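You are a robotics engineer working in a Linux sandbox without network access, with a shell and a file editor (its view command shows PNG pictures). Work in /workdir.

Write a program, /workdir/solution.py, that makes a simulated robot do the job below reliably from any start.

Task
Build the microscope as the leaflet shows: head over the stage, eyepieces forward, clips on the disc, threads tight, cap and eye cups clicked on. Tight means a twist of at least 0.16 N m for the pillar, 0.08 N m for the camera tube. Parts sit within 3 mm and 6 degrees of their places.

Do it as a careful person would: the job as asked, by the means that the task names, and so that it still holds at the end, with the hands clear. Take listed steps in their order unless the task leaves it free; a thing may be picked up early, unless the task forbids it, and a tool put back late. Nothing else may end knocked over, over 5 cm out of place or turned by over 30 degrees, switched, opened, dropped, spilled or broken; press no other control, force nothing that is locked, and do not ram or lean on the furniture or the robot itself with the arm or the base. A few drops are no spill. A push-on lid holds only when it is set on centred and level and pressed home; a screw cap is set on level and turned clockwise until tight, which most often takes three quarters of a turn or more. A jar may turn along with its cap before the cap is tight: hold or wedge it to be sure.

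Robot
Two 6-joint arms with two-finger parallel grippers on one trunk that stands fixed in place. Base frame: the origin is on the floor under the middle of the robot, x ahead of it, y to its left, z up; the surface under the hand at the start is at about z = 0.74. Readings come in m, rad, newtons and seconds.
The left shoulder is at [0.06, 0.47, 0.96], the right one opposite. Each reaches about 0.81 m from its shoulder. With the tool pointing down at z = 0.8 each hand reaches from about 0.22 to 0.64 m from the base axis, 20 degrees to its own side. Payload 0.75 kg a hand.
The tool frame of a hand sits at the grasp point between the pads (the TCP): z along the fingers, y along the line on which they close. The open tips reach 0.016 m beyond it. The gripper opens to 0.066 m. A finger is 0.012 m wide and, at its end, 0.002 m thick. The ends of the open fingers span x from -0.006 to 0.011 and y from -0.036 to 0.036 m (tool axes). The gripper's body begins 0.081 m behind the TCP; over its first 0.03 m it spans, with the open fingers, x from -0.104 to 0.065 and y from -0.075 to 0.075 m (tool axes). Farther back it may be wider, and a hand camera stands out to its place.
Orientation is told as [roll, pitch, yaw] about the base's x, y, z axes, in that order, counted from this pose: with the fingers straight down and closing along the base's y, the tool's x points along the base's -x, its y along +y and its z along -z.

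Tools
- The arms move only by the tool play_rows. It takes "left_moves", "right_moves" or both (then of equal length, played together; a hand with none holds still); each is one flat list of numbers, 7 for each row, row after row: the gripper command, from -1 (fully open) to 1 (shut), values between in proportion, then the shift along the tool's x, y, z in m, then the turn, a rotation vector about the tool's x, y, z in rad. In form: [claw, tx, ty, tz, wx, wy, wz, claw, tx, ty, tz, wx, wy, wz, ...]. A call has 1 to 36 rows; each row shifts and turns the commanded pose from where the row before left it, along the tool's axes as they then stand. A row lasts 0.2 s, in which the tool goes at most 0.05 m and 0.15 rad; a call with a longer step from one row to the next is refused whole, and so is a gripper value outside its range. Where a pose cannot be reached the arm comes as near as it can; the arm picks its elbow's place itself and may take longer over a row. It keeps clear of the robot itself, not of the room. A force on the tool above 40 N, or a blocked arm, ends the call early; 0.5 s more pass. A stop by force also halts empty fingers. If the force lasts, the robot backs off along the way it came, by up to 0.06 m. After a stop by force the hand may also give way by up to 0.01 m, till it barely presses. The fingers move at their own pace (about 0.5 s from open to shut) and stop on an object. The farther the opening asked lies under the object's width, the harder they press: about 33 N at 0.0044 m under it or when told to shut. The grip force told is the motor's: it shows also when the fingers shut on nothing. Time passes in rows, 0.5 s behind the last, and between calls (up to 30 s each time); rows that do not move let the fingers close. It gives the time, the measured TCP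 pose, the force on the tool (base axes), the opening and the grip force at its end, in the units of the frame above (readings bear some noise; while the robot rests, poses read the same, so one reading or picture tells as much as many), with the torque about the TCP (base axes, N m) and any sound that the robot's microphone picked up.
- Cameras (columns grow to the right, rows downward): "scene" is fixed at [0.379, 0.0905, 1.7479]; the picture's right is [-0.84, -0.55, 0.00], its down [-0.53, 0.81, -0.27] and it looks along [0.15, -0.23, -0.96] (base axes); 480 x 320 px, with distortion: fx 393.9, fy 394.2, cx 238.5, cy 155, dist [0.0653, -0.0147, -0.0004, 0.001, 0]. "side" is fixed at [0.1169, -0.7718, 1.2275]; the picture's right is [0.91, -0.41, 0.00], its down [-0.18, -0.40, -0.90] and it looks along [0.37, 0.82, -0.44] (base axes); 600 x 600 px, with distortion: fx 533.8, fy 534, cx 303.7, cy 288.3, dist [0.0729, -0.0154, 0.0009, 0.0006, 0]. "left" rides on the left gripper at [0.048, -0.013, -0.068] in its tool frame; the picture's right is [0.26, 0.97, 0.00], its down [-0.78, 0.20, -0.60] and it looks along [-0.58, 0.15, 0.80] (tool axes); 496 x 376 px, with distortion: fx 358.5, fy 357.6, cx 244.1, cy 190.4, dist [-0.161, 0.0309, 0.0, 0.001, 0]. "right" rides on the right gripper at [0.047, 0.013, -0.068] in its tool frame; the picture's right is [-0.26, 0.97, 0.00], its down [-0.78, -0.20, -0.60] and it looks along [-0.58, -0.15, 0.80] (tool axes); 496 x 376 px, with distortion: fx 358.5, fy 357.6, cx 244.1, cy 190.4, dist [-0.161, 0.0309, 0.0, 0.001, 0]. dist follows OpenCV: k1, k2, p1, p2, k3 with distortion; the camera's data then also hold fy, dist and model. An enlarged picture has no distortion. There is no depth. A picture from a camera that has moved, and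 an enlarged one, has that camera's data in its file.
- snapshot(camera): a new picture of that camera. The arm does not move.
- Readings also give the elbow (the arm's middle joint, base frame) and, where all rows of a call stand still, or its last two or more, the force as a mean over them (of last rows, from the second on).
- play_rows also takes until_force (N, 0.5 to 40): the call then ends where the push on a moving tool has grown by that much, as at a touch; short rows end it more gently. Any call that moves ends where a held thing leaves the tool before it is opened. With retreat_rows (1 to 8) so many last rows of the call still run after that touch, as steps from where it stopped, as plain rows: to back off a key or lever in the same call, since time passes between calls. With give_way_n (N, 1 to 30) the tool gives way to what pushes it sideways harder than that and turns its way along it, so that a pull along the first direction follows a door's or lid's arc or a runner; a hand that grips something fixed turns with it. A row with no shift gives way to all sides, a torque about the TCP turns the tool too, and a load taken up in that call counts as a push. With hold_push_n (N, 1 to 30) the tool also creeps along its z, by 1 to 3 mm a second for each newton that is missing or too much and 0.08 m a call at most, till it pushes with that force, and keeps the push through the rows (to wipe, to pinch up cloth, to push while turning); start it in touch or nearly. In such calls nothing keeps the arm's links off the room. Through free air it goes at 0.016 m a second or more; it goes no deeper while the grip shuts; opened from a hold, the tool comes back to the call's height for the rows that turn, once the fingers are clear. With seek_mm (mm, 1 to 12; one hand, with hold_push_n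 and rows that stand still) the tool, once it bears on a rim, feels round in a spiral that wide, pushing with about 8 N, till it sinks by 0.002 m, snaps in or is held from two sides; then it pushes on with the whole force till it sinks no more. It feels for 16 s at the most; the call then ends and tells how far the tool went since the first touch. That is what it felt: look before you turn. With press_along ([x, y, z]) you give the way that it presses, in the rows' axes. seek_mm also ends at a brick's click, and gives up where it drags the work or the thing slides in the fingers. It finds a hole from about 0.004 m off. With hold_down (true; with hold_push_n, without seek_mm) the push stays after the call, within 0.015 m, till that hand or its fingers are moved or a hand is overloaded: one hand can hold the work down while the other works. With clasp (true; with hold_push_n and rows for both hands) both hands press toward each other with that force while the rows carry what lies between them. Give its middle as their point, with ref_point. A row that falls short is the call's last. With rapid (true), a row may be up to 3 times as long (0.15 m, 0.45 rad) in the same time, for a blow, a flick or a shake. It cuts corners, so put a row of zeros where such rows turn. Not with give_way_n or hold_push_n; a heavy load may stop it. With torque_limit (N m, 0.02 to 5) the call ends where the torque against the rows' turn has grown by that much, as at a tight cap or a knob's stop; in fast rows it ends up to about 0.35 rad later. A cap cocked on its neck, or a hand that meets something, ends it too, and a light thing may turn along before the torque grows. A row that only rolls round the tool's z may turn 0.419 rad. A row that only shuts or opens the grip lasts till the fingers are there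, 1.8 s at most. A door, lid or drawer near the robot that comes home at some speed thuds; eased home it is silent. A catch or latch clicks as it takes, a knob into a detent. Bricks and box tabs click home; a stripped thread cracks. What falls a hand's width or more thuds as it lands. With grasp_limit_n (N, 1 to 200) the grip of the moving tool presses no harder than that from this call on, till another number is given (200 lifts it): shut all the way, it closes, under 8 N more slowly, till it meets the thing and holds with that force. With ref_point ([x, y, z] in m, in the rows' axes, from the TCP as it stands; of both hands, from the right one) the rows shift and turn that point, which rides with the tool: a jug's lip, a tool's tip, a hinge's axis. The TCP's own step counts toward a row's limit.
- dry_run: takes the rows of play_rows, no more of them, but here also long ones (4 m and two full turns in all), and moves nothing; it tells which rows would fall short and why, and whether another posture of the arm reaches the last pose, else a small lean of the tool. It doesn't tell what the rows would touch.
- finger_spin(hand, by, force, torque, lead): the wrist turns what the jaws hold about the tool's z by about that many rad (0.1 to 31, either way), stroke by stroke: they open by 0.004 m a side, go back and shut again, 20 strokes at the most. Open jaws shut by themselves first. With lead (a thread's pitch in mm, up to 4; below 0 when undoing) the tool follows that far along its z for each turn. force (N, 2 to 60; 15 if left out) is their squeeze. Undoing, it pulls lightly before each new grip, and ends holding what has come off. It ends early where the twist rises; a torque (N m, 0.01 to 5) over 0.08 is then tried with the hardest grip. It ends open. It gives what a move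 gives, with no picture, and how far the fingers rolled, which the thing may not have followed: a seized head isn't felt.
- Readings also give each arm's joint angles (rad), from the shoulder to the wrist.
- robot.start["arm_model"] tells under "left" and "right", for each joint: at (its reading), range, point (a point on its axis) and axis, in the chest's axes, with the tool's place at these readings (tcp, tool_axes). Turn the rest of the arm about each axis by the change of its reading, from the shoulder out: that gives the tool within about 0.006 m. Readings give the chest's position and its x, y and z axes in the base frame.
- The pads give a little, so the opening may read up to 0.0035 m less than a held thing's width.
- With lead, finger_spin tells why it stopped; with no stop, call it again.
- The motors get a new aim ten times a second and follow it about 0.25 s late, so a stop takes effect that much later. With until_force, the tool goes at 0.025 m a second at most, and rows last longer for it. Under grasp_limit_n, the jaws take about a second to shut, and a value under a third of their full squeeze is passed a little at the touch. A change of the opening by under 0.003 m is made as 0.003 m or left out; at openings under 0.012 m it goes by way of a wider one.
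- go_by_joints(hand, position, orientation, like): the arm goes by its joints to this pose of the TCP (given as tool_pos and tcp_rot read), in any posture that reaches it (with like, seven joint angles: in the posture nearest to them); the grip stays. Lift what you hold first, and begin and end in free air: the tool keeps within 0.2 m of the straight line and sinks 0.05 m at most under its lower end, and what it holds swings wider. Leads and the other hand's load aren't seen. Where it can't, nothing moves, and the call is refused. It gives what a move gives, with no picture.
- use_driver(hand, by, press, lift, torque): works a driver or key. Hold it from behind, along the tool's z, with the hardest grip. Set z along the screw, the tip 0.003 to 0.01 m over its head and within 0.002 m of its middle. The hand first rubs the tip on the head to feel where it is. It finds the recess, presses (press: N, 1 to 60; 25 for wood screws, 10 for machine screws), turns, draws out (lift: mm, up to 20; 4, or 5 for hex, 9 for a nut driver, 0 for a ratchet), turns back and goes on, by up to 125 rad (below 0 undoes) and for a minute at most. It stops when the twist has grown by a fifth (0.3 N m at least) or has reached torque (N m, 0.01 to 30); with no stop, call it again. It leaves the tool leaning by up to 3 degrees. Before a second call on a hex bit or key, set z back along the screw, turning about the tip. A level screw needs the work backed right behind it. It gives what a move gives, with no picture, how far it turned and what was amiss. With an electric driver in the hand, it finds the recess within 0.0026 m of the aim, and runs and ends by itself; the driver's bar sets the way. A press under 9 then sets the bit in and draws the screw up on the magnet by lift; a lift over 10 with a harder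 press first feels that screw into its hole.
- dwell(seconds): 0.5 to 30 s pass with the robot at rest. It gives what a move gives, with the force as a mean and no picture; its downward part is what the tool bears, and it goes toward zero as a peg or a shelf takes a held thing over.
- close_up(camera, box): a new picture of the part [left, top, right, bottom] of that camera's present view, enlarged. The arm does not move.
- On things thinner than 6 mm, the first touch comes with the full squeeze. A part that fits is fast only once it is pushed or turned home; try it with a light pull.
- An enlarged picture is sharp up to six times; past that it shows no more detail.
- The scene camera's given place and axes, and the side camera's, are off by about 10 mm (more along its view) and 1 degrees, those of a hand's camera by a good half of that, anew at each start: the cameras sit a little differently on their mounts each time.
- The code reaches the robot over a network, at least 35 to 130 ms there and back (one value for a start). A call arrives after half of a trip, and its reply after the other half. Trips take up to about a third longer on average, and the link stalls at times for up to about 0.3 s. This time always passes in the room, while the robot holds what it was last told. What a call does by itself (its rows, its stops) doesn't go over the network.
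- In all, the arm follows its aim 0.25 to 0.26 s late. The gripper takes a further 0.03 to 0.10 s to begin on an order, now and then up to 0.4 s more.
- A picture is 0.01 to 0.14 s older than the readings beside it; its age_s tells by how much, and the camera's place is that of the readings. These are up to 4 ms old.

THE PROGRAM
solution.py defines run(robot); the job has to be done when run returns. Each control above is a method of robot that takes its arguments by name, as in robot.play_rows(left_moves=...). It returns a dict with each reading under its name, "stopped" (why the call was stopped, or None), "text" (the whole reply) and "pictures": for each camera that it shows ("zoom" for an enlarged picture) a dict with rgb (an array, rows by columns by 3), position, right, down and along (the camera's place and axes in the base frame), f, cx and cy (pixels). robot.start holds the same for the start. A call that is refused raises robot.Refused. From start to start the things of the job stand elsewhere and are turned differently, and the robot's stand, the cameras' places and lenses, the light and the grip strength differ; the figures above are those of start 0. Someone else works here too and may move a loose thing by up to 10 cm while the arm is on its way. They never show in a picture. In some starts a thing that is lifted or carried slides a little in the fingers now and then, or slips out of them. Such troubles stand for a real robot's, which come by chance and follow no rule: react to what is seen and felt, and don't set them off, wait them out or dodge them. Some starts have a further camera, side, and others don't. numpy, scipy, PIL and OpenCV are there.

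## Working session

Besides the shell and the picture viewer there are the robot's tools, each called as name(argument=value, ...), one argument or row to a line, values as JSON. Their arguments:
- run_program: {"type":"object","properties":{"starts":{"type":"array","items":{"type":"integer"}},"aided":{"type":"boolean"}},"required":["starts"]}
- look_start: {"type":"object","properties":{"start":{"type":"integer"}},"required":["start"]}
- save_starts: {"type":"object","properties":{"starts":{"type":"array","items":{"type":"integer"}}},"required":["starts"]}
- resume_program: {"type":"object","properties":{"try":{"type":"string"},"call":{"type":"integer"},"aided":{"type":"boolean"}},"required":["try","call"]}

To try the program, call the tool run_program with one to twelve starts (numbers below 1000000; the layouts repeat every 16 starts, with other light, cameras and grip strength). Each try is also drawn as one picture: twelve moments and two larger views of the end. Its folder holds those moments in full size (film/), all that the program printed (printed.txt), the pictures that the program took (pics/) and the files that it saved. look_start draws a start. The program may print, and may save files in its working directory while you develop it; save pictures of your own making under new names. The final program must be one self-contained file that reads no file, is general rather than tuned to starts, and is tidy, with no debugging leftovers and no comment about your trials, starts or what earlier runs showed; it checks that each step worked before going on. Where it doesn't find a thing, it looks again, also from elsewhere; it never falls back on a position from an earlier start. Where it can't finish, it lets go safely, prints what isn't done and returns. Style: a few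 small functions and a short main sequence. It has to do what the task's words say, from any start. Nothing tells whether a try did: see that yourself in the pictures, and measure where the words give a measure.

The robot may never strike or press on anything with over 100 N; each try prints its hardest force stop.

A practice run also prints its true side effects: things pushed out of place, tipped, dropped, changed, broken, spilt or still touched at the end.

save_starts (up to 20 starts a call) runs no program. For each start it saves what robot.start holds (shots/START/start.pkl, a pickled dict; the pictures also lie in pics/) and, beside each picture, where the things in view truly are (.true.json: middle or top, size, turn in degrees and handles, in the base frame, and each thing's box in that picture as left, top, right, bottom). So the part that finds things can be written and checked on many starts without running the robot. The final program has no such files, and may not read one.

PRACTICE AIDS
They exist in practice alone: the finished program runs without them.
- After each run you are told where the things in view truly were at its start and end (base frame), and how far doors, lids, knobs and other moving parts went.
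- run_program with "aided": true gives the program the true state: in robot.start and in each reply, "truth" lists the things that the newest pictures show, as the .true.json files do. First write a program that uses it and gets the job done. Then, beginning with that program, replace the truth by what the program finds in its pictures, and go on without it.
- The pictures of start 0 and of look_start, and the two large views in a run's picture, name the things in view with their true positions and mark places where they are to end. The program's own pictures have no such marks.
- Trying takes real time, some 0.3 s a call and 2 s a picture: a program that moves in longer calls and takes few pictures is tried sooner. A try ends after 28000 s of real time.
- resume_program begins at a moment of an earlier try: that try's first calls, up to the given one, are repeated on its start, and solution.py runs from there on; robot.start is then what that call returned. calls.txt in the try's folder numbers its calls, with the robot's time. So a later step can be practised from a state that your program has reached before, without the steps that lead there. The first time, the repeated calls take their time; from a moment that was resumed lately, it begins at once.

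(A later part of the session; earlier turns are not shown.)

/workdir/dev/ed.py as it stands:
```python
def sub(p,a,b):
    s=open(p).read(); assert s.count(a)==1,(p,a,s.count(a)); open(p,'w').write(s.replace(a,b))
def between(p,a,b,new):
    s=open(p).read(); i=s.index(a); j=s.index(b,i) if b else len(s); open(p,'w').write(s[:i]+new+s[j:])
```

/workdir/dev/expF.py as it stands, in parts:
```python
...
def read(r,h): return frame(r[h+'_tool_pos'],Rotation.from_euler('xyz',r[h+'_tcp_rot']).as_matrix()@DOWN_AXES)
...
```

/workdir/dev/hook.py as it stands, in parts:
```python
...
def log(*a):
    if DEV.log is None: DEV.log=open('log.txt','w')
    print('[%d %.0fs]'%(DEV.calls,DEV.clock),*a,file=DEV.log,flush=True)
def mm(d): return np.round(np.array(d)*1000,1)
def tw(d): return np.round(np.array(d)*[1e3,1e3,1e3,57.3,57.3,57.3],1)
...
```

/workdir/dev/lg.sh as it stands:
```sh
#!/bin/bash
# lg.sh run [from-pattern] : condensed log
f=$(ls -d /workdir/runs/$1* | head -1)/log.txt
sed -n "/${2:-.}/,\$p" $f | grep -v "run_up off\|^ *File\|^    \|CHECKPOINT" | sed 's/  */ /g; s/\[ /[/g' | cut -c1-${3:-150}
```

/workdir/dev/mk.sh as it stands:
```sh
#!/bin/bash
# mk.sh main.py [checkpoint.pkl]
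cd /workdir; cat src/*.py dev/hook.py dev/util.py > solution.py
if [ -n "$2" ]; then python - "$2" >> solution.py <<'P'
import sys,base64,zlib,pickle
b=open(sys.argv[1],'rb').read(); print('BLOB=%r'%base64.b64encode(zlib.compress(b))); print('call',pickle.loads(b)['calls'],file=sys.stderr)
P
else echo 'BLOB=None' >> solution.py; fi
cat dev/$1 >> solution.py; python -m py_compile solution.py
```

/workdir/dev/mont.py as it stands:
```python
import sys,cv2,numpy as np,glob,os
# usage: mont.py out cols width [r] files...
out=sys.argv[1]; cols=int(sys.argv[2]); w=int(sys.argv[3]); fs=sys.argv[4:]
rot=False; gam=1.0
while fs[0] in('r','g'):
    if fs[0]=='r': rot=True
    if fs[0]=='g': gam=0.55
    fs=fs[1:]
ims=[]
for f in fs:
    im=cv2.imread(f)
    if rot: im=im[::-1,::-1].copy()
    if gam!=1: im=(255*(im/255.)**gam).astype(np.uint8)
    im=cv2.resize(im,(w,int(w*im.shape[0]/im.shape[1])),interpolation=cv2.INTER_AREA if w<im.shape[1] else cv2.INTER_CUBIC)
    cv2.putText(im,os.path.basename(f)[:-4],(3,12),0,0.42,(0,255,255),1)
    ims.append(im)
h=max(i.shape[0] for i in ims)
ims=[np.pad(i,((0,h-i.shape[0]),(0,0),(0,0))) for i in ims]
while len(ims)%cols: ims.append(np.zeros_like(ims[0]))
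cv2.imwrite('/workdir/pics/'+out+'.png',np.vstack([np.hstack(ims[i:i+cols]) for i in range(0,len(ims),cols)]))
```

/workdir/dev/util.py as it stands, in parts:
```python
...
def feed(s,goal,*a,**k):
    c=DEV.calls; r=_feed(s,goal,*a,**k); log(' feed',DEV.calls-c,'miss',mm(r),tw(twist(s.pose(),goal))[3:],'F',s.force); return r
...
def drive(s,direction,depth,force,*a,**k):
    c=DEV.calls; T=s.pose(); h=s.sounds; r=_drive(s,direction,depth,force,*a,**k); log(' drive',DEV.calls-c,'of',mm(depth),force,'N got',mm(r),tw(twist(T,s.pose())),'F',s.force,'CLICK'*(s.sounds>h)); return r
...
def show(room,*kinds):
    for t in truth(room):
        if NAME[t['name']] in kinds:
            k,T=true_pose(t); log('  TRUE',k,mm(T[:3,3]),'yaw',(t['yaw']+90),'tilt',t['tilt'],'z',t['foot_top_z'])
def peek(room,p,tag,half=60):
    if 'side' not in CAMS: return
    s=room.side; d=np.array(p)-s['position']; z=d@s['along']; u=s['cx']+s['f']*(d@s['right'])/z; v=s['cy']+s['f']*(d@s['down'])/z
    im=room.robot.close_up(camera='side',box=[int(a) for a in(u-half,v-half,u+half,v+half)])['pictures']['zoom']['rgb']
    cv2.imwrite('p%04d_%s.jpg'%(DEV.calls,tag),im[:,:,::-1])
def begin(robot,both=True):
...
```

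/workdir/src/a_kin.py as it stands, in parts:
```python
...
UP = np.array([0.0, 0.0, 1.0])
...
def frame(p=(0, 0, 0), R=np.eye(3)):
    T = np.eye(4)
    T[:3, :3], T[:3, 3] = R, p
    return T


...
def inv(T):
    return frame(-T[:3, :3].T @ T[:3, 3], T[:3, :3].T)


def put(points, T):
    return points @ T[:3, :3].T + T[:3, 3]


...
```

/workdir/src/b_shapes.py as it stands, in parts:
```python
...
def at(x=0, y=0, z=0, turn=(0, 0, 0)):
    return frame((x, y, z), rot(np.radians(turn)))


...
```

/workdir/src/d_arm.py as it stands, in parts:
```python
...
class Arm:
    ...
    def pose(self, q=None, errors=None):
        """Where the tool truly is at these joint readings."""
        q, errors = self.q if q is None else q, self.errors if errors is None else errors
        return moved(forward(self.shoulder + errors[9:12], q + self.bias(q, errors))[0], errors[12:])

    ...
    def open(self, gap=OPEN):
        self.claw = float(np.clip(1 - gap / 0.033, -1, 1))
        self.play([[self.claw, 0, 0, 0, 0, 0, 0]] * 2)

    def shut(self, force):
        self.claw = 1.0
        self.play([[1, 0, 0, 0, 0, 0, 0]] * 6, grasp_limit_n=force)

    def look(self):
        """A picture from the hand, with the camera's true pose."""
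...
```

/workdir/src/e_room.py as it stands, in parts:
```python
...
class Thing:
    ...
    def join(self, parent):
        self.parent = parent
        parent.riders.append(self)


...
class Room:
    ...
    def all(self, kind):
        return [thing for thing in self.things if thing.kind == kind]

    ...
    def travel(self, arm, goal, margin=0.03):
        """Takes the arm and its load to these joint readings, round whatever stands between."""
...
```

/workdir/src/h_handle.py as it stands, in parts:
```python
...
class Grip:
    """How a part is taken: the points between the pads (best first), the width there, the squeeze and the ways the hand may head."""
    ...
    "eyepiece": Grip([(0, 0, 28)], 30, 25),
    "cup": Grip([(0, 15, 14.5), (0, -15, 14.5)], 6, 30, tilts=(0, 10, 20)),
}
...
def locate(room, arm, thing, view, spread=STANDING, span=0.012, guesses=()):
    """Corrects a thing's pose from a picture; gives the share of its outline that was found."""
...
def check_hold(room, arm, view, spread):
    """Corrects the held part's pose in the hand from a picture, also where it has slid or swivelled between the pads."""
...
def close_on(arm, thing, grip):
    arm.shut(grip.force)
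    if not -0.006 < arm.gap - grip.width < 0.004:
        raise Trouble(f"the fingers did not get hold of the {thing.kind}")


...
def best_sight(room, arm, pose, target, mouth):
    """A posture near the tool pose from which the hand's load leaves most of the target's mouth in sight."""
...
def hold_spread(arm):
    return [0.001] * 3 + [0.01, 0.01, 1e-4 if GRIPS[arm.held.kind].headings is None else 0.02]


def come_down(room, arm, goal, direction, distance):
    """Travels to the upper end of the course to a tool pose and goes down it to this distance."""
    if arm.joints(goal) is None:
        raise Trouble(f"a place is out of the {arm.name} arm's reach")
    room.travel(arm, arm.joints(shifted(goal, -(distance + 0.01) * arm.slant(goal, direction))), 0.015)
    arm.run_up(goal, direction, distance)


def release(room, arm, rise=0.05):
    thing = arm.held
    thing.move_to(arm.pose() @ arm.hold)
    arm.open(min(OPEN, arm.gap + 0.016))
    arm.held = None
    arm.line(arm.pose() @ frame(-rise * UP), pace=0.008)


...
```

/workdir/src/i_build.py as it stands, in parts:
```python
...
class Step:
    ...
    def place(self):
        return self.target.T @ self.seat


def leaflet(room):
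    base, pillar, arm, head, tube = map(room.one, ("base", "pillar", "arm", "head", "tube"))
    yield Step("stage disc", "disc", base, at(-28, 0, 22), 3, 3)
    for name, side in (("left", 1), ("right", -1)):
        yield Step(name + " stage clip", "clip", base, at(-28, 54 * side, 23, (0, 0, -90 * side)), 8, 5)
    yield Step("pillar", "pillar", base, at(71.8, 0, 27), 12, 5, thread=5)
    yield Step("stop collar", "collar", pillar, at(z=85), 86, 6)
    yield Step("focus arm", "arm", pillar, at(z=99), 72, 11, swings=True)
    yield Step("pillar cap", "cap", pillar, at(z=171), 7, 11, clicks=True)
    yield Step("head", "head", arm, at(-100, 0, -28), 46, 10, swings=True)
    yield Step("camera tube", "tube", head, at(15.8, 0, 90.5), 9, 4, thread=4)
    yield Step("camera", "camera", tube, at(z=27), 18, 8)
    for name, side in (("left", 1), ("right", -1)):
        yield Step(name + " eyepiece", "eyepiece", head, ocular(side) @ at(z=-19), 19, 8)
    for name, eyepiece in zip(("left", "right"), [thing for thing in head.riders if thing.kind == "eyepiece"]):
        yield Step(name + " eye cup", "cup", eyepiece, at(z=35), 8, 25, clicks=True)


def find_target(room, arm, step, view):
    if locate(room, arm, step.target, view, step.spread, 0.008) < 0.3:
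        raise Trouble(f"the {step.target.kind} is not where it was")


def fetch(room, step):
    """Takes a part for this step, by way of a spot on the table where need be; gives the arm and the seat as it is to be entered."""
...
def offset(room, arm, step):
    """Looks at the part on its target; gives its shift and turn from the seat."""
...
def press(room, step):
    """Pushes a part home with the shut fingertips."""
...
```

View /workdir/pics/a.png

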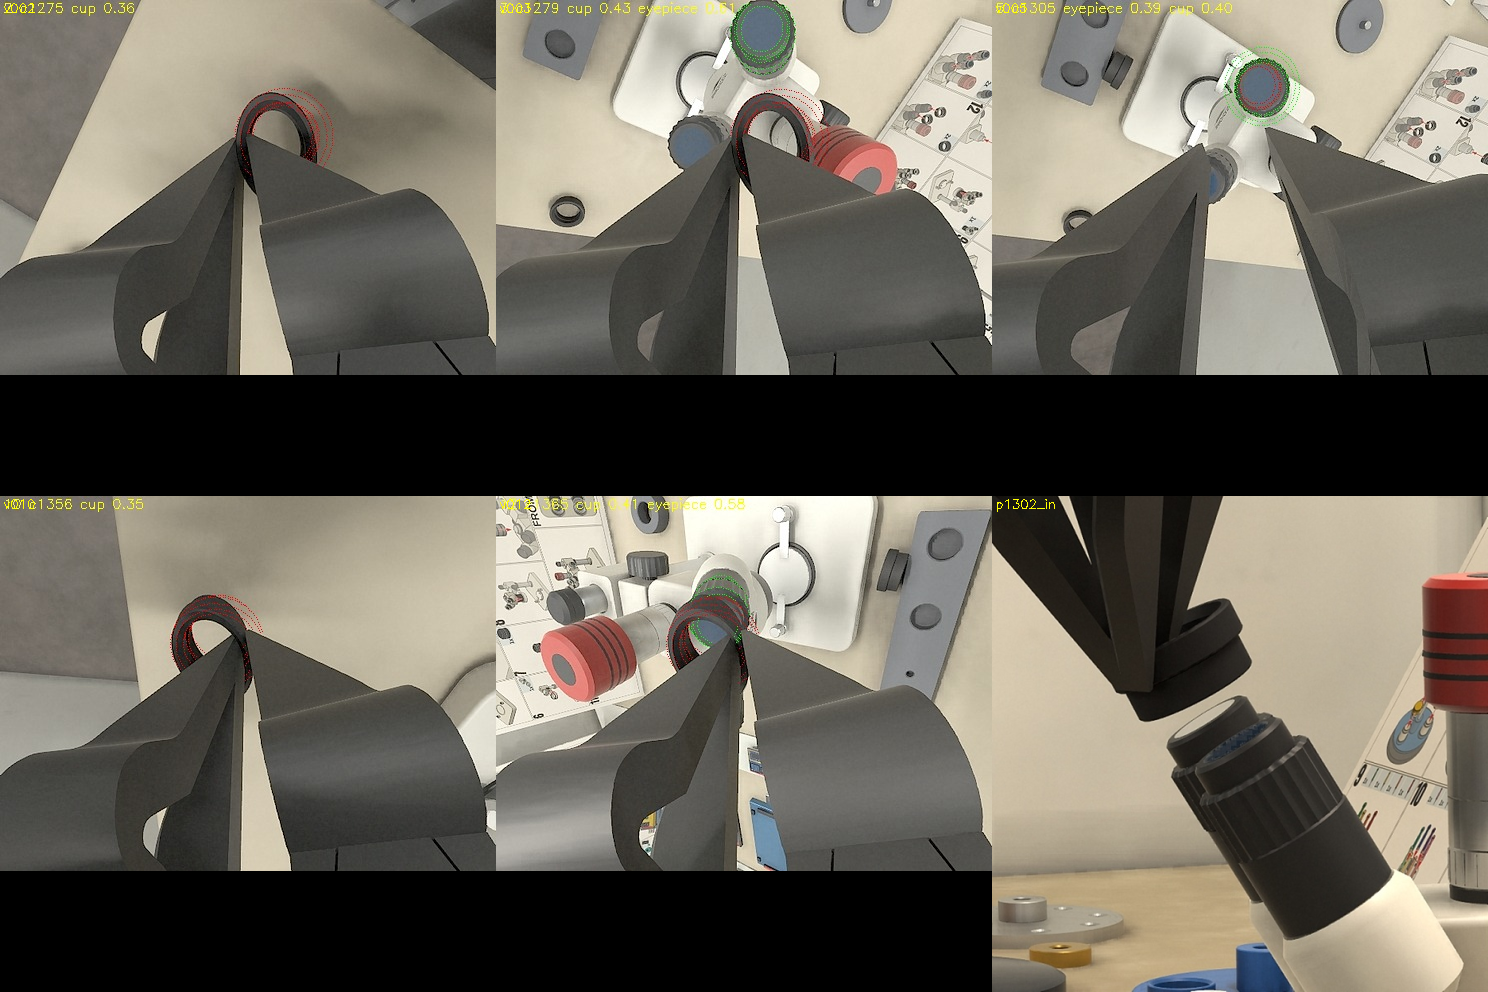

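```bash
cd /workdir
cat > /tmp/e.py <<'E'
exec(open('dev/ed.py').read())
sub('src/h_handle.py','"cup": Grip([(0, 15, 14.5), (0, -15, 14.5)], 6, 30, tilts=(0, 10, 20)),','"cup": Grip([(0, 0, 13)], 34.3, 0),')
sub('src/h_handle.py','''    arm.shut(grip.force)
''','''    if grip.force:
        arm.shut(grip.force)
    else:
        arm.open(grip.width + 0.004)
        arm.open(grip.width)
''')
sub('src/i_build.py','at(z=35), 8, 25, clicks=True)','at(z=35), 8, 2, clicks=True)')
E
python /tmp/e.py
cat > dev/m11.py <<'E'
def check(room,arm,step):
    try: log('OFFSET',tw(offset(room,arm,step)))
    except Trouble as e: log('TROUBLE',e); step.thing.T=step.place()
    show(room,'cup','head','arm')
def main(robot):
    room=begin(robot)
    for step in [s for s in leaflet(room) if s.kind=='cup']:
        step.thing=next(t for t in room.all('cup') if t.parent is None)
        heard=sum(a.sounds for a in room.arms)
        arm,seat=fetch(room,step); show(room,'cup'); log(arm.reply['right_gripper_force'])
        target,top=step.target,step.depth
        goal = lambda rise: target.T @ seat @ frame(rise * UP) @ inv(arm.hold)
        room.travel(arm, best_sight(room, arm, goal(top + 0.01), target, put(top * UP, target.T @ seat)), 0.02)
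        view = arm.look(); check_hold(room, arm, view, hold_spread(arm)); find_target(room, arm, step, view)
        axis = (target.T @ seat)[:3, 2]; height = lambda: (arm.pose() - goal(0))[:3, 3] @ axis
        come_down(room, arm, goal(top), -axis, 0.015)
        arm.feed(goal(top), arm.hold[:3, 3], 0.008); view = arm.look(); check_hold(room, arm, view, hold_spread(arm)); locate(room, arm, target, view, np.minimum(step.spread, [0.001] * 3 + [0.003] * 2 + [0.005]), 0.002)
        arm.feed(goal(top), arm.hold[:3, 3]); peek(room,step.place()[:3,3],'top',40)
        for k in range(3):
            arm.drive(-axis,.0012,2); log('height',mm(height())); peek(room,step.place()[:3,3],'in%d'%k,40); check_hold(room, arm, arm.look(), [.002]*3+[.1,.1,1e-4])
        release(room,arm); step.thing.join(step.target); check(room,arm,step);  peek(room,step.place()[:3,3],'rel',40)
        if heard==sum(a.sounds for a in room.arms): check(room,press(room,step),step);  peek(room,step.place()[:3,3],'pr',40)
E
bash dev/mk.sh m11.py runs/044_start13/cp_right_eyepiece.pkl
```

```text
call 1256
```

resume_program(
  try="044_start13",
  call=1256,
  aided=true,
)

```text
start 13: the program ran to its end; ended at 1899 s after 184 calls; force stops 0; side effects: none; picture: runs/047_start13/film.png
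truly, at the start (base frame, m): microscope base middle [0.514, -0.059, 0.759], turned -91.0 degrees; stage disc middle [0.239, 0.054, 0.744], turned -94.0 degrees; stage clip middle [0.333, 0.083, 0.759], turned 175.0 degrees; stage clip middle [0.329, 0.037, 0.759], turned 175.0 degrees; stop collar middle [0.261, -0.069, 0.747], turned -98.0 degrees; focus arm middle [0.522, -0.216, 0.766], turned -75.0 degrees; microscope head middle [0.501, 0.11, 0.8], turned -92.0 degrees; eyepiece middle [0.339, -0.022, 0.765], turned -95.0 degrees; eyepiece middle [0.334, -0.082, 0.765], turned -95.0 degrees; microscope camera middle [0.664, -0.142, 0.767], turned -91.0 degrees; pillar middle [0.631, 0.097, 0.837], turned -104.0 degrees; pillar cap middle [0.248, -0.126, 0.748], turned -68.0 degrees; eye cup middle [0.255, -0.213, 0.748], turned -103.0 degrees; eye cup middle [0.378, -0.261, 0.748], turned -85.0 degrees; camera tube middle [0.351, -0.167, 0.762], turned -75.0 degrees; eyepiece rest middle [0.341, -0.002, 0.748], turned -95.0 degrees
truly, at the end (base frame, m): microscope base middle [0.501, -0.067, 0.759], turned -96.0 degrees; stage disc middle [0.473, -0.064, 0.766], turned -172.0 degrees; stage clip middle [0.477, -0.024, 0.774], turned -96.0 degrees; stage clip middle [0.469, -0.104, 0.774], turned 86.0 degrees; stop collar middle [0.573, -0.074, 0.859], turned 126.0 degrees; focus arm middle [0.518, -0.063, 0.891], turned -101.0 degrees; microscope head middle [0.464, -0.052, 0.895], turned -101.0 degrees; eyepiece middle [0.436, -0.016, 0.948], turned -58.0 degrees; eyepiece middle [0.425, -0.075, 0.948], turned 152.0 degrees; microscope camera middle [0.489, -0.057, 0.978], turned -144.0 degrees; pillar middle [0.573, -0.074, 0.856], turned -110.0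 degrees; pillar cap middle [0.573, -0.074, 0.946], turned 143.0 degrees; eye cup middle [0.552, 0.022, 0.757], turned 58.0 degrees; eye cup middle [0.412, -0.073, 0.969], turned -138.0 degrees; camera tube middle [0.49, -0.057, 0.949], turned 154.0 degrees; eyepiece rest middle [0.343, -0.004, 0.748], turned -95.0 degrees
```

```bash
cd /workdir; bash dev/lg.sh 047 . 130 | grep -v "TRUE arm\|TRUE cup .378" | head -74; python dev/mont.py a 6 250 g runs/047_start13/p*.jpg
```

```text
[1257 0s] plan cup direct R30^ h0 [44 46 95 17 64 18] [51 34 67 2 47 113] cost 0.8 cpu 3.2
[1260 1712s] locate cup v0 q0.81 [0.8 0.2 -0.7 -0. 0. 0. ] at [255.8 -212.8 739.3]
[1262 1715s] locate cup v1 q0.81 [-0.2 0.5 -0. -0. 0. 0. ] at [255.6 -212.3 739.2]
[1272 1723s] feed 9 miss [0.3 -0.7 1. ] [0.2 0.1 0.3] F [1.4 1.6 0.6]
[1274 1725s] STOPPED play_rows stopped in row 2 (right hand): the held thing left the tool; the commanded pose is now the measured
[1276 1728s] hold cup v2 q0.55 [0.7 0.7 -0.1 -0.1 -0. -0. ] gap 33.4
[1278 1728s] TRUE cup [252. -212. 775.] yaw -13.0 tilt 1 z [0.775, 0.793]
[1278 1728s] 1.2
[1280 1735s] hold cup v3 q0.46 [0.2 0. -0. -0. 0. -0. ] gap 33.4
[1280 1735s] locate eyepiece v3 q0.62 [2.2 0.8 0.7 -0. 0.2 -0. ] at [445.4 -21.8 929.6]
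[1284 1740s] feed 2 miss [5.2 -1.6 -6.6] [-0.1 0.1 -0.3] F [-1.1 -1.8 0.2]
[1285 1740s] hold cup v4 q0.66 [-0.7 -0.2 0. -0. 0.1 -0. ] gap 35.2
[1285 1740s] locate eyepiece v4 q0.59 [-0.5 0.1 -0.3 -0. -0. 0. ] at [444.8 -21.7 929.3]
[1291 1746s] feed 6 miss [0.8 1. 0.2] [0.4 -0.4 -0.2] F [-1. -1.9 1.1]
[1295 1749s] drive 3 of 1.2 2 N got 1.5 [0.4 0.9 -2.4 0.3 -0.3 0. ] F [2.4 3. 7.6] 
[1295 1749s] height 6.0
[1297 1749s] hold cup v5 q0.66 [0. -0.4 0.4 -1.3 -0.8 -0.7] gap 35.7
[1302 1754s] drive 5 of 1.2 2 N got 1.2 [0.5 1.7 -1.6 0.4 -0.8 0.5] F [0.4 0.8 6.4] 
[1302 1754s] height 5.1
[1304 1754s] hold cup v6 q0.65 [0.2 -0.7 0.6 -2.5 -1.9 -1.4] gap 35.4
[1306 1757s] drive 2 of 1.2 2 N got 1.3 [0.5 2.5 -2.4 0.9 -0.7 0.3] F [1.8 3.8 7.5] 
[1306 1757s] height 3.6
[1308 1757s] hold cup v7 q0.61 [-0. -2. 2. -7.1 -4.1 -4.2] gap 35.7
[1309 1759s] TEXT heard: thud
[1311 1761s] locate eyepiece v8 q0.49 [-0.7 0.6 -0.1 -0. -0.1 -0. ] at [444.1 -21.1 929.2]
[1311 1761s] locate cup v8 q0.42 [5.3 -1.7 -4.7 0.2 0.6 0.1] at [428.8 -19.1 958.5]
[1311 1761s] OFFSET [2.2 -0.8 -2. 0.2 0.6 -0. ]
[1313 1761s] TRUE head [475.2 -57. 835. ] yaw -10.0 tilt 1 z [0.835, 0.956]
[1313 1761s] TRUE cup [552. 22. 732.] yaw 148.0 tilt 78 z [0.732, 0.783]
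[1318 1775s] locate cup v9 q0.47 [0.6 -0.1 2.5 0. 0. 0. ] at [429.5 -19.2 961. ]
[1326 1782s] feed 7 miss [0.9 -0.4 -0.1] [0.5 -0.4 -0.7] F [0.3 1.4 0.8]
[1338 1792s] drive 12 of 16.0 30 N got 16.7 [5.4 -0.5 -16.2 -0.3 -0.2 0.5] F [0.7 1.1 1.5] 
[1342 1796s] locate eyepiece v10 q0.61 [0.9 0.8 0.3 -0.1 0.1 -0. ] at [445. -20.3 929.5]
[1342 1796s] locate cup v10 q0.46 [-0. -0.5 -0.3 -0. -0.1 -0. ] at [427. -17.5 959. ]
[1342 1796s] OFFSET [-0.1 -0.5 -0.3 -0. -0.1 0. ]
[1344 1796s] TRUE head [475.2 -56. 834. ] yaw -10.0 tilt 1 z [0.834, 0.956]
[1344 1796s] TRUE cup [552. 22. 732.] yaw 148.0 tilt 78 z [0.732, 0.783]
[1345 1796s] plan cup direct R20^ h0 [28 48 87 11 61 18] [51 30 71 -7 58 105] cost 0.7 cpu 2.9
[1348 1809s] locate cup v11 q0.71 [0.7 0.2 -0.4 -0. 0. -0. ] at [378.7 -260.8 739.6]
[1350 1811s] locate cup v12 q0.72 [0.1 0.4 -0.2 -0. -0. 0. ] at [378.8 -260.3 739.4]
[1360 1820s] feed 9 miss [0.3 -0.6 1.8] [-0.4 0.1 -0.1] F [1.4 0. 1.1]
[1364 1825s] hold cup v13 q0.60 [1.4 0.2 0.3 0.1 -0.5 -0. ] gap 34.5
[1366 1825s] TRUE cup [552. 22. 732.] yaw 148.0 tilt 78 z [0.732, 0.783]
[1366 1825s] TRUE cup [376. -257. 778.] yaw 6.0 tilt 1 z [0.778, 0.796]
[1366 1825s] 1.0
[1368 1831s] hold cup v14 q0.57 [0.3 -0.5 -0.6 0.1 -0.1 0.1] gap 34.5
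[1368 1831s] locate eyepiece v14 q0.74 [0.7 2.6 -0.8 -0.1 0.5 -0.1] at [435. -79.4 929. ]
[1372 1837s] feed 2 miss [4.2 -2.3 -6.8] [-0.2 -0.1 -0.1] F [-0.3 0.4 2.1]
[1373 1837s] hold cup v15 q0.66 [-0.7 0.7 1.2 -0.1 -0. -0.1] gap 35.7
[1373 1837s] locate eyepiece v15 q0.64 [-0. 0.4 -0.3 -0. -0. 0. ] at [435. -79. 928.7]
[1380 1844s] feed 7 miss [0.4 -0.4 0.2] [0.1 -0.2 -0. ] F [-1.1 0.8 2. ]
[1384 1846s] drive 3 of 1.2 2 N got 1.6 [0.1 0.4 -1.9 -0. 0. 0.1] F [0.5 -0.4 2.4] 
[1384 1846s] height 6.5
[1386 1846s] hold cup v16 q0.58 [0.1 -0.6 0.5 -2.7 -1.4 -1.4] gap 35.7
[1390 1851s] drive 4 of 1.2 2 N got 1.5 [0.7 1.7 -1.7 0.5 -0.3 0.2] F [0.9 0.9 3.1] 
[1390 1851s] height 5.1
[1392 1851s] hold cup v17 q0.53 [-0.6 -0.9 -0.2 -2.8 2.5 -2.2] gap 35.4
[1397 1856s] drive 5 of 1.2 2 N got 0.4 [-0.3 2.6 -0.6 0.5 -0.4 0.3] F [0.3 0. 5.3] 
[1397 1856s] height 5.1
[1399 1856s] hold cup v18 q0.56 [-0.4 -0.8 0.1 -2.6 1.5 -1.9] gap 35.4
[1402 1861s] locate eyepiece v19 q0.55 [0.9 2.1 0.1 -0.2 0. -0.1] at [435.9 -76.9 928.9]
[1402 1861s] locate cup v19 q0.62 [-1.9 3.3 -1.6 -1. -0.8 -0.5] at [413.6 -69.2 961.8]
[1402 1861s] OFFSET [-2.8 3. 5.3 -1. -1. 0. ]
[1404 1861s] TRUE head [475.2 -54.2 834. ] yaw -11.0 tilt 1 z [0.834, 0.956]
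[1404 1861s] TRUE cup [552. 22. 732.] yaw 148.0 tilt 78 z [0.732, 0.783]
[1404 1861s] TRUE cup [409. -70. 948.] yaw -48.0 tilt 39 z [0.948, 0.993]
[1409 1873s] locate cup v20 q0.58 [-0.9 -1.2 0.4 -0. -0. -0. ] at [412.7 -70.4 962.2]
[1417 1880s] feed 7 miss [0.6 -0.1 -0.9] [0.1 -0.2 -0.8] F [1. 1.3 1.1]
[1433 1894s] drive 16 of 16.0 30 N got 16.1 [5.5 1.6 -14.8 -0.9 -0.7 1.3] F [-1.4 1.9 6.7] 
[1437 1897s] locate eyepiece v21 q0.65 [-0.5 -1.1 -0.4 0.1 -0.1 0.1] at [435.4 -78. 928.5]
[1437 1897s] locate cup v21 q0.74 [0.4 0.3 -1.9 -0.2 -0.2 -0.1] at [415. -73.3 961.6]
[1437 1897s] OFFSET [-0.7 0.4 4.1 -0.2 -0.2 0. ]
[1439 1897s] TRUE head [475.2 -54.2 834. ] yaw -11.0 tilt 1 z [0.834, 0.956]
[1439 1897s] TRUE cup [552. 22. 732.] yaw 148.0 tilt 78 z [0.732, 0.783]
```

View /workdir/pics/a.png

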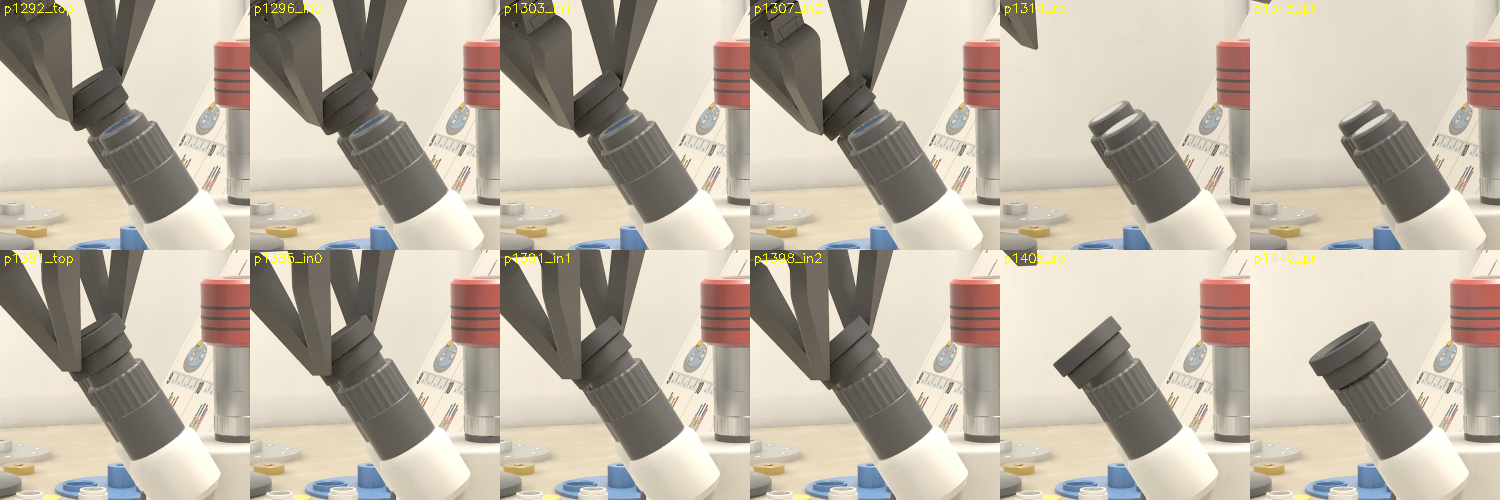

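```bash
cd /workdir; python - <<'E'
import pickle,numpy as np
np.set_printoptions(precision=1,suppress=True)
for t in pickle.load(open('runs/047_start13/trace.pkl','rb')):
    if 1272<=t[0]<=1296 or 1360<=t[0]<=1376: print(t[0],'%.1f'%t[1],t[3],'%.1f'%(t[9]*1000),t[7],t[6][:3,3]*1000)
E
python dev/mont.py a 3 496 runs/047_start13/v00{3,4,7}.jpg runs/047_start13/v01{4,5,9}.jpg
```

```text
1272 1723.3 1 52.7 [1.4 1.6 0.6] [ 261.  -209.9  761.6]
1273 1724.3 2 38.6 [1.  0.8 1.6] [ 260.  -209.9  761.2]
1274 1725.3 2 33.4 [ 1.8 -0.6  2.1] [ 259.9 -210.   761.1]
1275 1727.5 8 33.4 [ 2.6  2.6 -2. ] [ 258.2 -210.5  796. ]
1279 1734.8 24 33.4 [0.6 0.7 1.9] [ 416.9  -64.2 1009.1]
1281 1736.8 2 33.4 [-2.9 -4.2 -1.2] [ 400.5  -17.1 1017.7]
1282 1738.2 4 33.4 [1.5 0.9 1.5] [ 403.6  -18.8 1002.2]
1283 1739.0 1 34.0 [0.7 0.  1.1] [405.3 -18.4 998.6]
1284 1740.4 1 35.2 [-1.1 -1.8  0.2] [407.2 -19.2 993.1]
1286 1742.3 1 35.4 [-0.8 -1.  -0.1] [408.6 -20.7 990.9]
1287 1743.1 1 35.4 [-1.1 -0.9  0.8] [409.4 -21.2 990.3]
1288 1743.9 1 35.4 [-2.  -2.6 -0.5] [409.8 -21.3 988.2]
1289 1744.7 1 35.4 [-1.9 -1.6  0.4] [410.3 -20.9 987.4]
1290 1745.5 1 35.4 [-1.9 -2.4  0.2] [411.  -21.4 986.6]
1291 1746.3 1 35.4 [-1.  -1.9  1.1] [411.9 -21.3 986.1]
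1293 1747.3 1 35.4 [2.1 3.2 7.2] [412.1 -20.9 984.9]
1294 1748.1 1 35.4 [2.1 2.7 7.2] [412.2 -20.8 984.4]
1295 1748.9 1 35.7 [2.4 3.  7.6] [412.3 -20.4 983.7]
1360 1819.7 1 52.7 [1.4 0.  1.1] [ 382.6 -259.3  761.8]
1361 1820.9 2 38.6 [ 1.  -0.2  0.6] [ 382.3 -259.3  761.7]
1362 1822.8 2 34.5 [-0.1  0.8  1.5] [ 381.4 -259.5  760.9]
1363 1825.0 8 34.5 [ 3.4  1.3 -2.1] [ 380.3 -256.8  799.5]
1367 1831.4 20 34.5 [0.2 1.5 0.9] [ 447.   -84.9 1030.9]
1369 1833.8 4 34.5 [3.3 4.1 1.1] [ 390.   -68.9 1018.7]
1370 1835.5 5 34.5 [0.7 0.8 1.4] [395.1 -70.5 998.4]
1371 1836.3 1 35.7 [0.1 1.  0.7] [398.3 -71.6 995.3]
1372 1837.1 1 35.7 [-0.3  0.4  2.1] [398.8 -71.9 993.2]
1374 1838.8 1 35.7 [1.  1.5 1.5] [401.  -73.9 991.5]
1375 1839.6 1 35.7 [0.8 0.7 2.3] [401.1 -73.8 989.7]
1376 1840.5 1 35.7 [0.3 0.5 0.8] [401.8 -74.2 988.2]
```

View /workdir/pics/a.png

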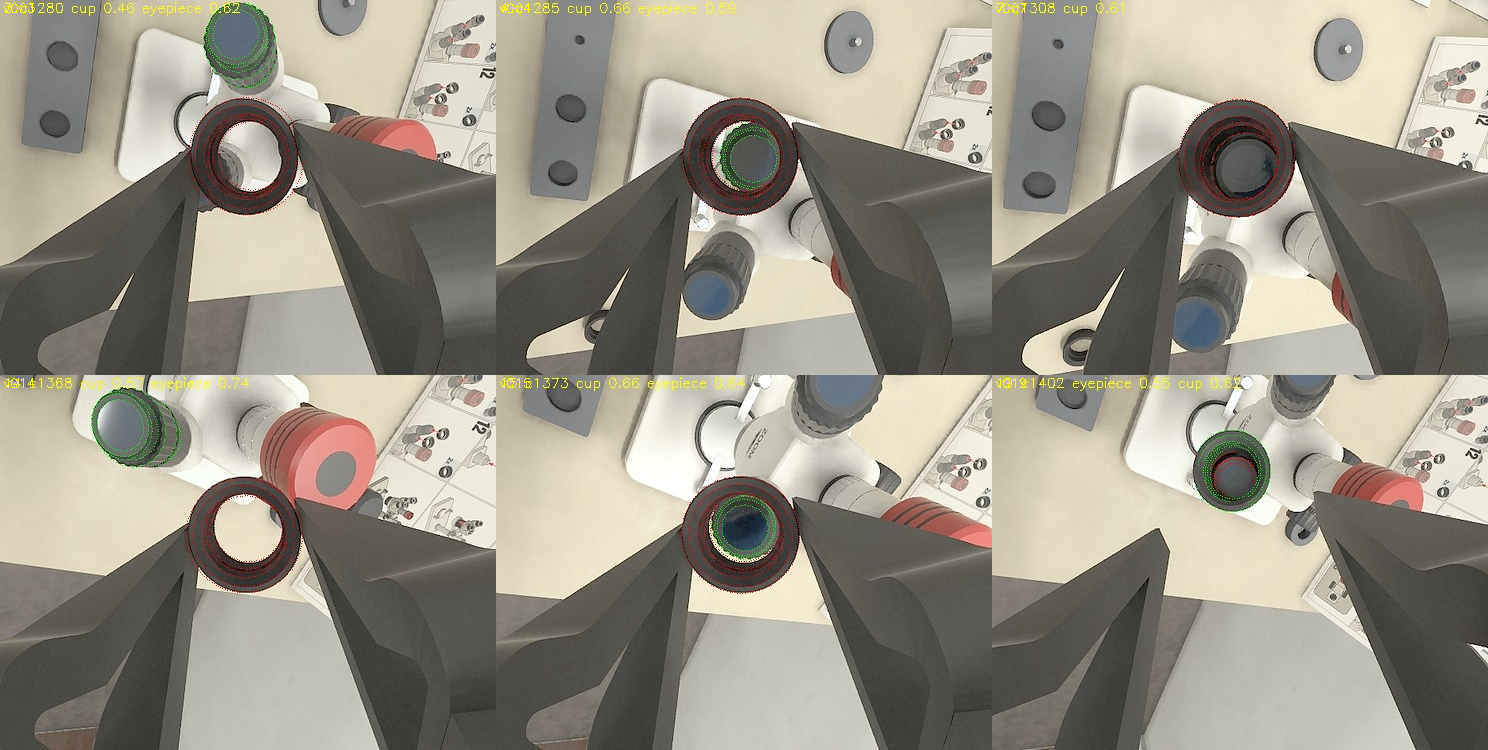

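```bash
cd /workdir
cat > dev/m11.py <<'E'
def check(room,arm,step):
    try: log('OFFSET',tw(offset(room,arm,step)))
    except Trouble as e: log('TROUBLE',e); step.thing.T=step.place()
    show(room,'cup','head')
def main(robot):
    room=begin(robot)
    for step in [s for s in leaflet(room) if s.kind=='cup']:
        step.thing=next(t for t in room.all('cup') if t.parent is None)
        heard=sum(a.sounds for a in room.arms)
        arm,seat=fetch(room,step)
        target,top=step.target,step.depth
        goal = lambda rise: target.T @ seat @ frame(rise * UP) @ inv(arm.hold)
        room.travel(arm, best_sight(room, arm, goal(top + 0.01), target, put(top * UP, target.T @ seat)), 0.02)
        view = arm.look(); check_hold(room, arm, view, hold_spread(arm)); find_target(room, arm, step, view)
        axis = (target.T @ seat)[:3, 2]; height = lambda: (arm.pose() - goal(0))[:3, 3] @ axis
        come_down(room, arm, goal(top), -axis, 0.015)
        arm.feed(goal(top), arm.hold[:3, 3], 0.006); arm.shut(40); view = arm.look(); check_hold(room, arm, view, hold_spread(arm)); locate(room, arm, target, view, np.minimum(step.spread, [0.001] * 3 + [0.003] * 2 + [0.005]), 0.002)
        arm.feed(goal(top), arm.hold[:3, 3]); peek(room,step.place()[:3,3],'top',40)
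        arm.drive(-axis,height(),5,goal(0),6); log('height',mm(height())); peek(room,step.place()[:3,3],'in',40); check_hold(room, arm, arm.look(), [.002]*3+[.1,.1,1e-4])
        arm.drive(-axis,height()+.008,30); log('height',mm(height())); peek(room,step.place()[:3,3],'in2',40); check_hold(room, arm, arm.look(), [.002]*3+[.1,.1,1e-4])
        release(room,arm); step.thing.join(step.target); check(room,arm,step);  peek(room,step.place()[:3,3],'rel',40)
E
bash dev/mk.sh m11.py runs/044_start13/cp_right_eyepiece.pkl
```

```text
call 1256
```

resume_program(
  try="044_start13",
  call=1256,
  aided=true,
)

```text
start 13: the program ran to its end; ended at 1843 s after 132 calls; force stops 0; side effects: none; picture: runs/048_start13/film.png
truly, at the start (base frame, m): microscope base middle [0.514, -0.059, 0.759], turned -91.0 degrees; stage disc middle [0.239, 0.054, 0.744], turned -94.0 degrees; stage clip middle [0.333, 0.083, 0.759], turned 175.0 degrees; stage clip middle [0.329, 0.037, 0.759], turned 175.0 degrees; stop collar middle [0.261, -0.069, 0.747], turned -98.0 degrees; focus arm middle [0.522, -0.216, 0.766], turned -75.0 degrees; microscope head middle [0.501, 0.11, 0.8], turned -92.0 degrees; eyepiece middle [0.339, -0.022, 0.765], turned -95.0 degrees; eyepiece middle [0.334, -0.082, 0.765], turned -95.0 degrees; microscope camera middle [0.664, -0.142, 0.767], turned -91.0 degrees; pillar middle [0.631, 0.097, 0.837], turned -104.0 degrees; pillar cap middle [0.248, -0.126, 0.748], turned -68.0 degrees; eye cup middle [0.255, -0.213, 0.748], turned -103.0 degrees; eye cup middle [0.378, -0.261, 0.748], turned -85.0 degrees; camera tube middle [0.351, -0.167, 0.762], turned -75.0 degrees; eyepiece rest middle [0.341, -0.002, 0.748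], turned -95.0 degrees
truly, at the end (base frame, m): microscope base middle [0.502, -0.067, 0.759], turned -96.0 degrees; stage disc middle [0.473, -0.064, 0.766], turned -172.0 degrees; stage clip middle [0.477, -0.024, 0.774], turned -96.0 degrees; stage clip middle [0.469, -0.104, 0.774], turned 86.0 degrees; stop collar middle [0.573, -0.074, 0.859], turned 125.0 degrees; focus arm middle [0.518, -0.062, 0.891], turned -102.0 degrees; microscope head middle [0.465, -0.05, 0.895], turned -104.0 degrees; eyepiece middle [0.438, -0.013, 0.948], turned -65.0 degrees; eyepiece middle [0.424, -0.071, 0.948], turned 149.0 degrees; microscope camera middle [0.49, -0.056, 0.978], turned -147.0 degrees; pillar middle [0.573, -0.074, 0.856], turned -110.0 degrees; pillar cap middle [0.573, -0.074, 0.946], turned 144.0 degrees; eye cup middle [0.426, -0.01, 0.968], turned 170.0 degrees; eye cup middle [0.412, -0.068, 0.968], turned -140.0 degrees; camera tube middle [0.49, -0.056, 0.949], turned 151.0 degrees; eyepiece rest middle [0.343, -0.004, 0.748], turned -95.0 degrees
```

```bash
cd /workdir; bash dev/lg.sh 048 . 130 | grep -v "TRUE arm\|TRUE cup .378" | head -74; python dev/mont.py a 4 300 g runs/048_start13/p*.jpg
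```

```text
[1257 0s] plan cup direct R30^ h0 [44 46 95 17 64 18] [51 34 67 2 47 113] cost 0.8 cpu 3.3
[1260 1713s] locate cup v0 q0.79 [0.9 0.1 -0.8 -0. 0. 0. ] at [255.9 -212.9 739.2]
[1262 1715s] locate cup v1 q0.80 [0.1 0.6 0.1 -0. 0. 0. ] at [256. -212.2 739.3]
[1272 1724s] feed 9 miss [0.4 -0.1 0.8] [0.3 0.3 0.2] F [1.2 0.8 1.3]
[1274 1726s] STOPPED play_rows stopped in row 2 (right hand): the held thing left the tool; the commanded pose is now the measured
[1276 1728s] hold cup v2 q0.55 [0.8 -0.5 -0.6 0.2 0.1 0. ] gap 33.4
[1278 1735s] hold cup v3 q0.46 [-0.4 0.1 0.4 -0. -0.1 -0. ] gap 33.4
[1278 1735s] locate eyepiece v3 q0.64 [2. 0.9 0.7 -0.1 0.2 -0.1] at [445.2 -21.6 929.6]
[1284 1742s] feed 4 miss [2.2 -0.9 -4.7] [-0.1 -0.1 -0.4] F [-0.6 -0.3 1.1]
[1286 1744s] hold cup v4 q0.66 [0.6 0.2 0.8 -0.1 0.2 -0.1] gap 35.0
[1286 1744s] locate eyepiece v4 q0.72 [-0.2 -0. 0.3 0. -0. 0. ] at [445. -21.7 929.9]
[1290 1749s] feed 4 miss [0.6 -0.3 -0.1] [0.1 -0.2 -0.2] F [0.9 2.1 1.4]
[1306 1761s] drive 15 of 8.4 5 N got 7.5 [3.3 3.4 -6.7 1.4 -0.7 0.2] F [1.4 2.8 10. ] 
[1306 1761s] height 1.2
[1308 1761s] hold cup v5 q0.61 [0.3 -0.5 0.6 -2. -2.2 -1. ] gap 35.0
[1317 1769s] TEXT heard: snap
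[1318 1770s] drive 10 of 9.8 30 N got 5.6 [5.3 0.9 -4.2 0.8 -0.8 -0.3] F [1.9 1.9 8.9] CLICK
[1318 1770s] height -4.5
[1320 1770s] hold cup v6 q0.67 [-3. 0.1 3.4 -0.9 3.4 -1. ] gap 35.0
[1323 1775s] locate eyepiece v7 q0.43 [1.7 2.2 0.8 -0.2 0.2 -0.1] at [446.7 -19.5 930.6]
[1323 1775s] locate cup v7 q0.72 [-0.1 2.5 -0. -1. -0.1 -0.6] at [428.6 -13.6 960.4]
[1323 1775s] OFFSET [-0.4 2.5 0.3 -1.1 -0.2 -0. ]
[1325 1775s] TRUE head [475.2 -55.4 834. ] yaw -12.0 tilt 1 z [0.834, 0.956]
[1325 1775s] TRUE cup [425. -13. 951.] yaw 261.0 tilt 31 z [0.951, 0.985]
[1326 1775s] plan cup direct R20^ h0 [28 48 87 11 61 18] [51 30 71 -7 58 105] cost 0.7 cpu 2.9
[1329 1786s] locate cup v8 q0.73 [0.6 0.6 -0.4 -0. -0. -0. ] at [378.6 -260.4 739.6]
[1331 1788s] locate cup v9 q0.71 [0.2 -0.1 -0.1 -0. -0. -0. ] at [378.9 -260.4 739.5]
[1340 1796s] feed 8 miss [-0.7 -0.2 -0.4] [-0.2 0.2 -0. ] F [0.8 0.7 0.8]
[1344 1801s] hold cup v10 q0.60 [1.7 0.1 -0.3 -0.1 -0.4 -0. ] gap 34.5
[1346 1808s] hold cup v11 q0.55 [0.1 -0.1 -0.1 -0. -0.1 -0. ] gap 34.5
[1346 1808s] locate eyepiece v11 q0.73 [0.1 5.9 -0.8 -0.5 0.3 -0.3] at [434.4 -76.1 929.1]
[1352 1815s] feed 4 miss [2. -1.4 -4.7] [-0.1 0.1 -0.2] F [-0.1 0.4 1.3]
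[1354 1817s] hold cup v12 q0.64 [-0.6 0.3 0.9 -0.1 0. -0. ] gap 35.0
[1354 1817s] locate eyepiece v12 q0.68 [-0.2 -0.1 0.2 0. -0. 0. ] at [434.2 -76.2 929.2]
[1359 1822s] feed 5 miss [-0. 0.2 -0.3] [0.2 -0. -0.1] F [-0.3 -0.2 0.5]
[1371 1831s] drive 11 of 8.2 5 N got 6.3 [3.2 1.2 -5.5 0.4 -0.1 0.1] F [-1. -0.6 7.7] 
[1371 1831s] height 2.1
[1373 1831s] hold cup v13 q0.60 [-0.1 -0. 0.1 -0.2 0.1 -0.1] gap 35.0
[1379 1837s] TEXT heard: snap
[1380 1837s] drive 7 of 10.1 30 N got 1.7 [0.9 2.1 -0.6 0.5 -0.4 0. ] F [-2.8 -0.5 7.6] CLICK
[1380 1837s] height 1.4
[1382 1837s] hold cup v14 q0.62 [-0.1 -0.2 0.1 -0.7 0.1 -0.4] gap 35.0
[1385 1842s] locate eyepiece v15 q0.77 [0.2 4.4 0.6 -0.3 0.1 -0.2] at [434.4 -71.8 929.8]
[1385 1842s] locate cup v15 q0.77 [0.1 -0. -0.3 -0.2 0.2 -0.2] at [416.2 -67.5 960.3]
[1385 1842s] OFFSET [-0.1 0. 0.8 -0.3 0.2 0. ]
[1387 1842s] TRUE head [476.1 -52.8 834. ] yaw -14.0 tilt 1 z [0.834, 0.956]
[1387 1842s] TRUE cup [426. -10. 951.] yaw 260.0 tilt 31 z [0.951, 0.985]
[1387 1842s] TRUE cup [412. -68. 948.] yaw -50.0 tilt 31 z [0.948, 0.989]
```

View /workdir/pics/a.png

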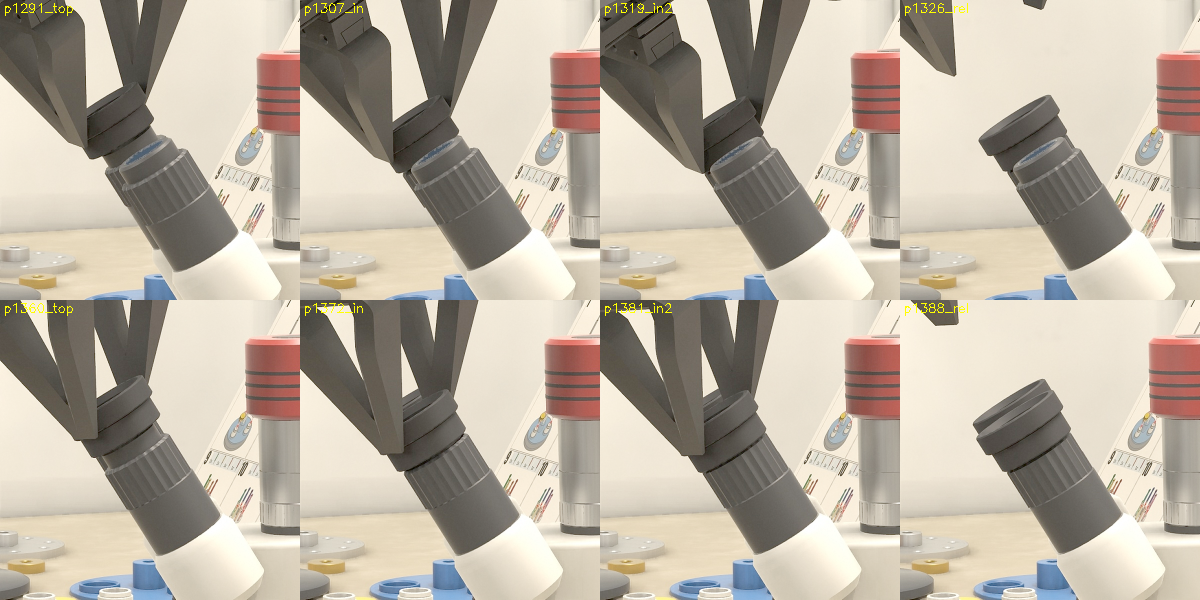

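```bash
cd /workdir; python - <<'E'
import pickle,numpy as np
np.set_printoptions(precision=1,suppress=True)
ax=np.array([.49,-.09,-.866])
for r,a,b in (('047',1416,1434),('048',1305,1319),('048',1370,1381)):
  T=[t for t in pickle.load(open('runs/%s_start13/trace.pkl'%r,'rb')) if a<=t[0]<=b]
  print(r,[(round((t[6]-T[0][6])[:3,3]@ax*1000,1).item(),round(-t[7]@ax).__int__(),round(t[9]*1000,1)) for t in T])
E
```

```text
047 [(0.0, 2, 27.6), (0.8, 1, 27.6), (3.4, 3, 27.6), (4.4, 4, 27.4), (4.4, 5, 27.4), (4.8, 6, 27.4), (5.8, 2, 27.1), (12.5, 2, 27.6), (14.1, 2, 27.4), (14.8, 4, 27.6), (15.3, 6, 27.6), (15.6, 6, 27.6), (16.3, 8, 27.6), (16.3, 10, 27.6), (16.5, 11, 27.6), (16.7, 15, 27.8), (17.1, 19, 27.8), (16.2, 7, 27.8), (-23.4, -2, 27.6)]
048 [(0.0, 13, 35.0), (-0.4, 8, 35.0), (-0.5, 6, 35.0), (-0.0, 6, 35.0), (0.0, 8, 35.0), (0.3, 10, 35.0), (0.3, 12, 35.0), (0.7, 15, 35.0), (1.4, 18, 35.0), (1.6, 21, 35.0), (5.2, 22, 35.4), (5.9, 7, 35.0)]
048 [(0.0, 11, 35.0), (-0.1, 7, 35.0), (-0.2, 6, 35.0), (-0.4, 7, 35.0), (-0.1, 7, 35.0), (-0.0, 11, 35.0), (0.3, 14, 35.0), (1.6, 17, 35.0), (0.7, 8, 35.0)]
```

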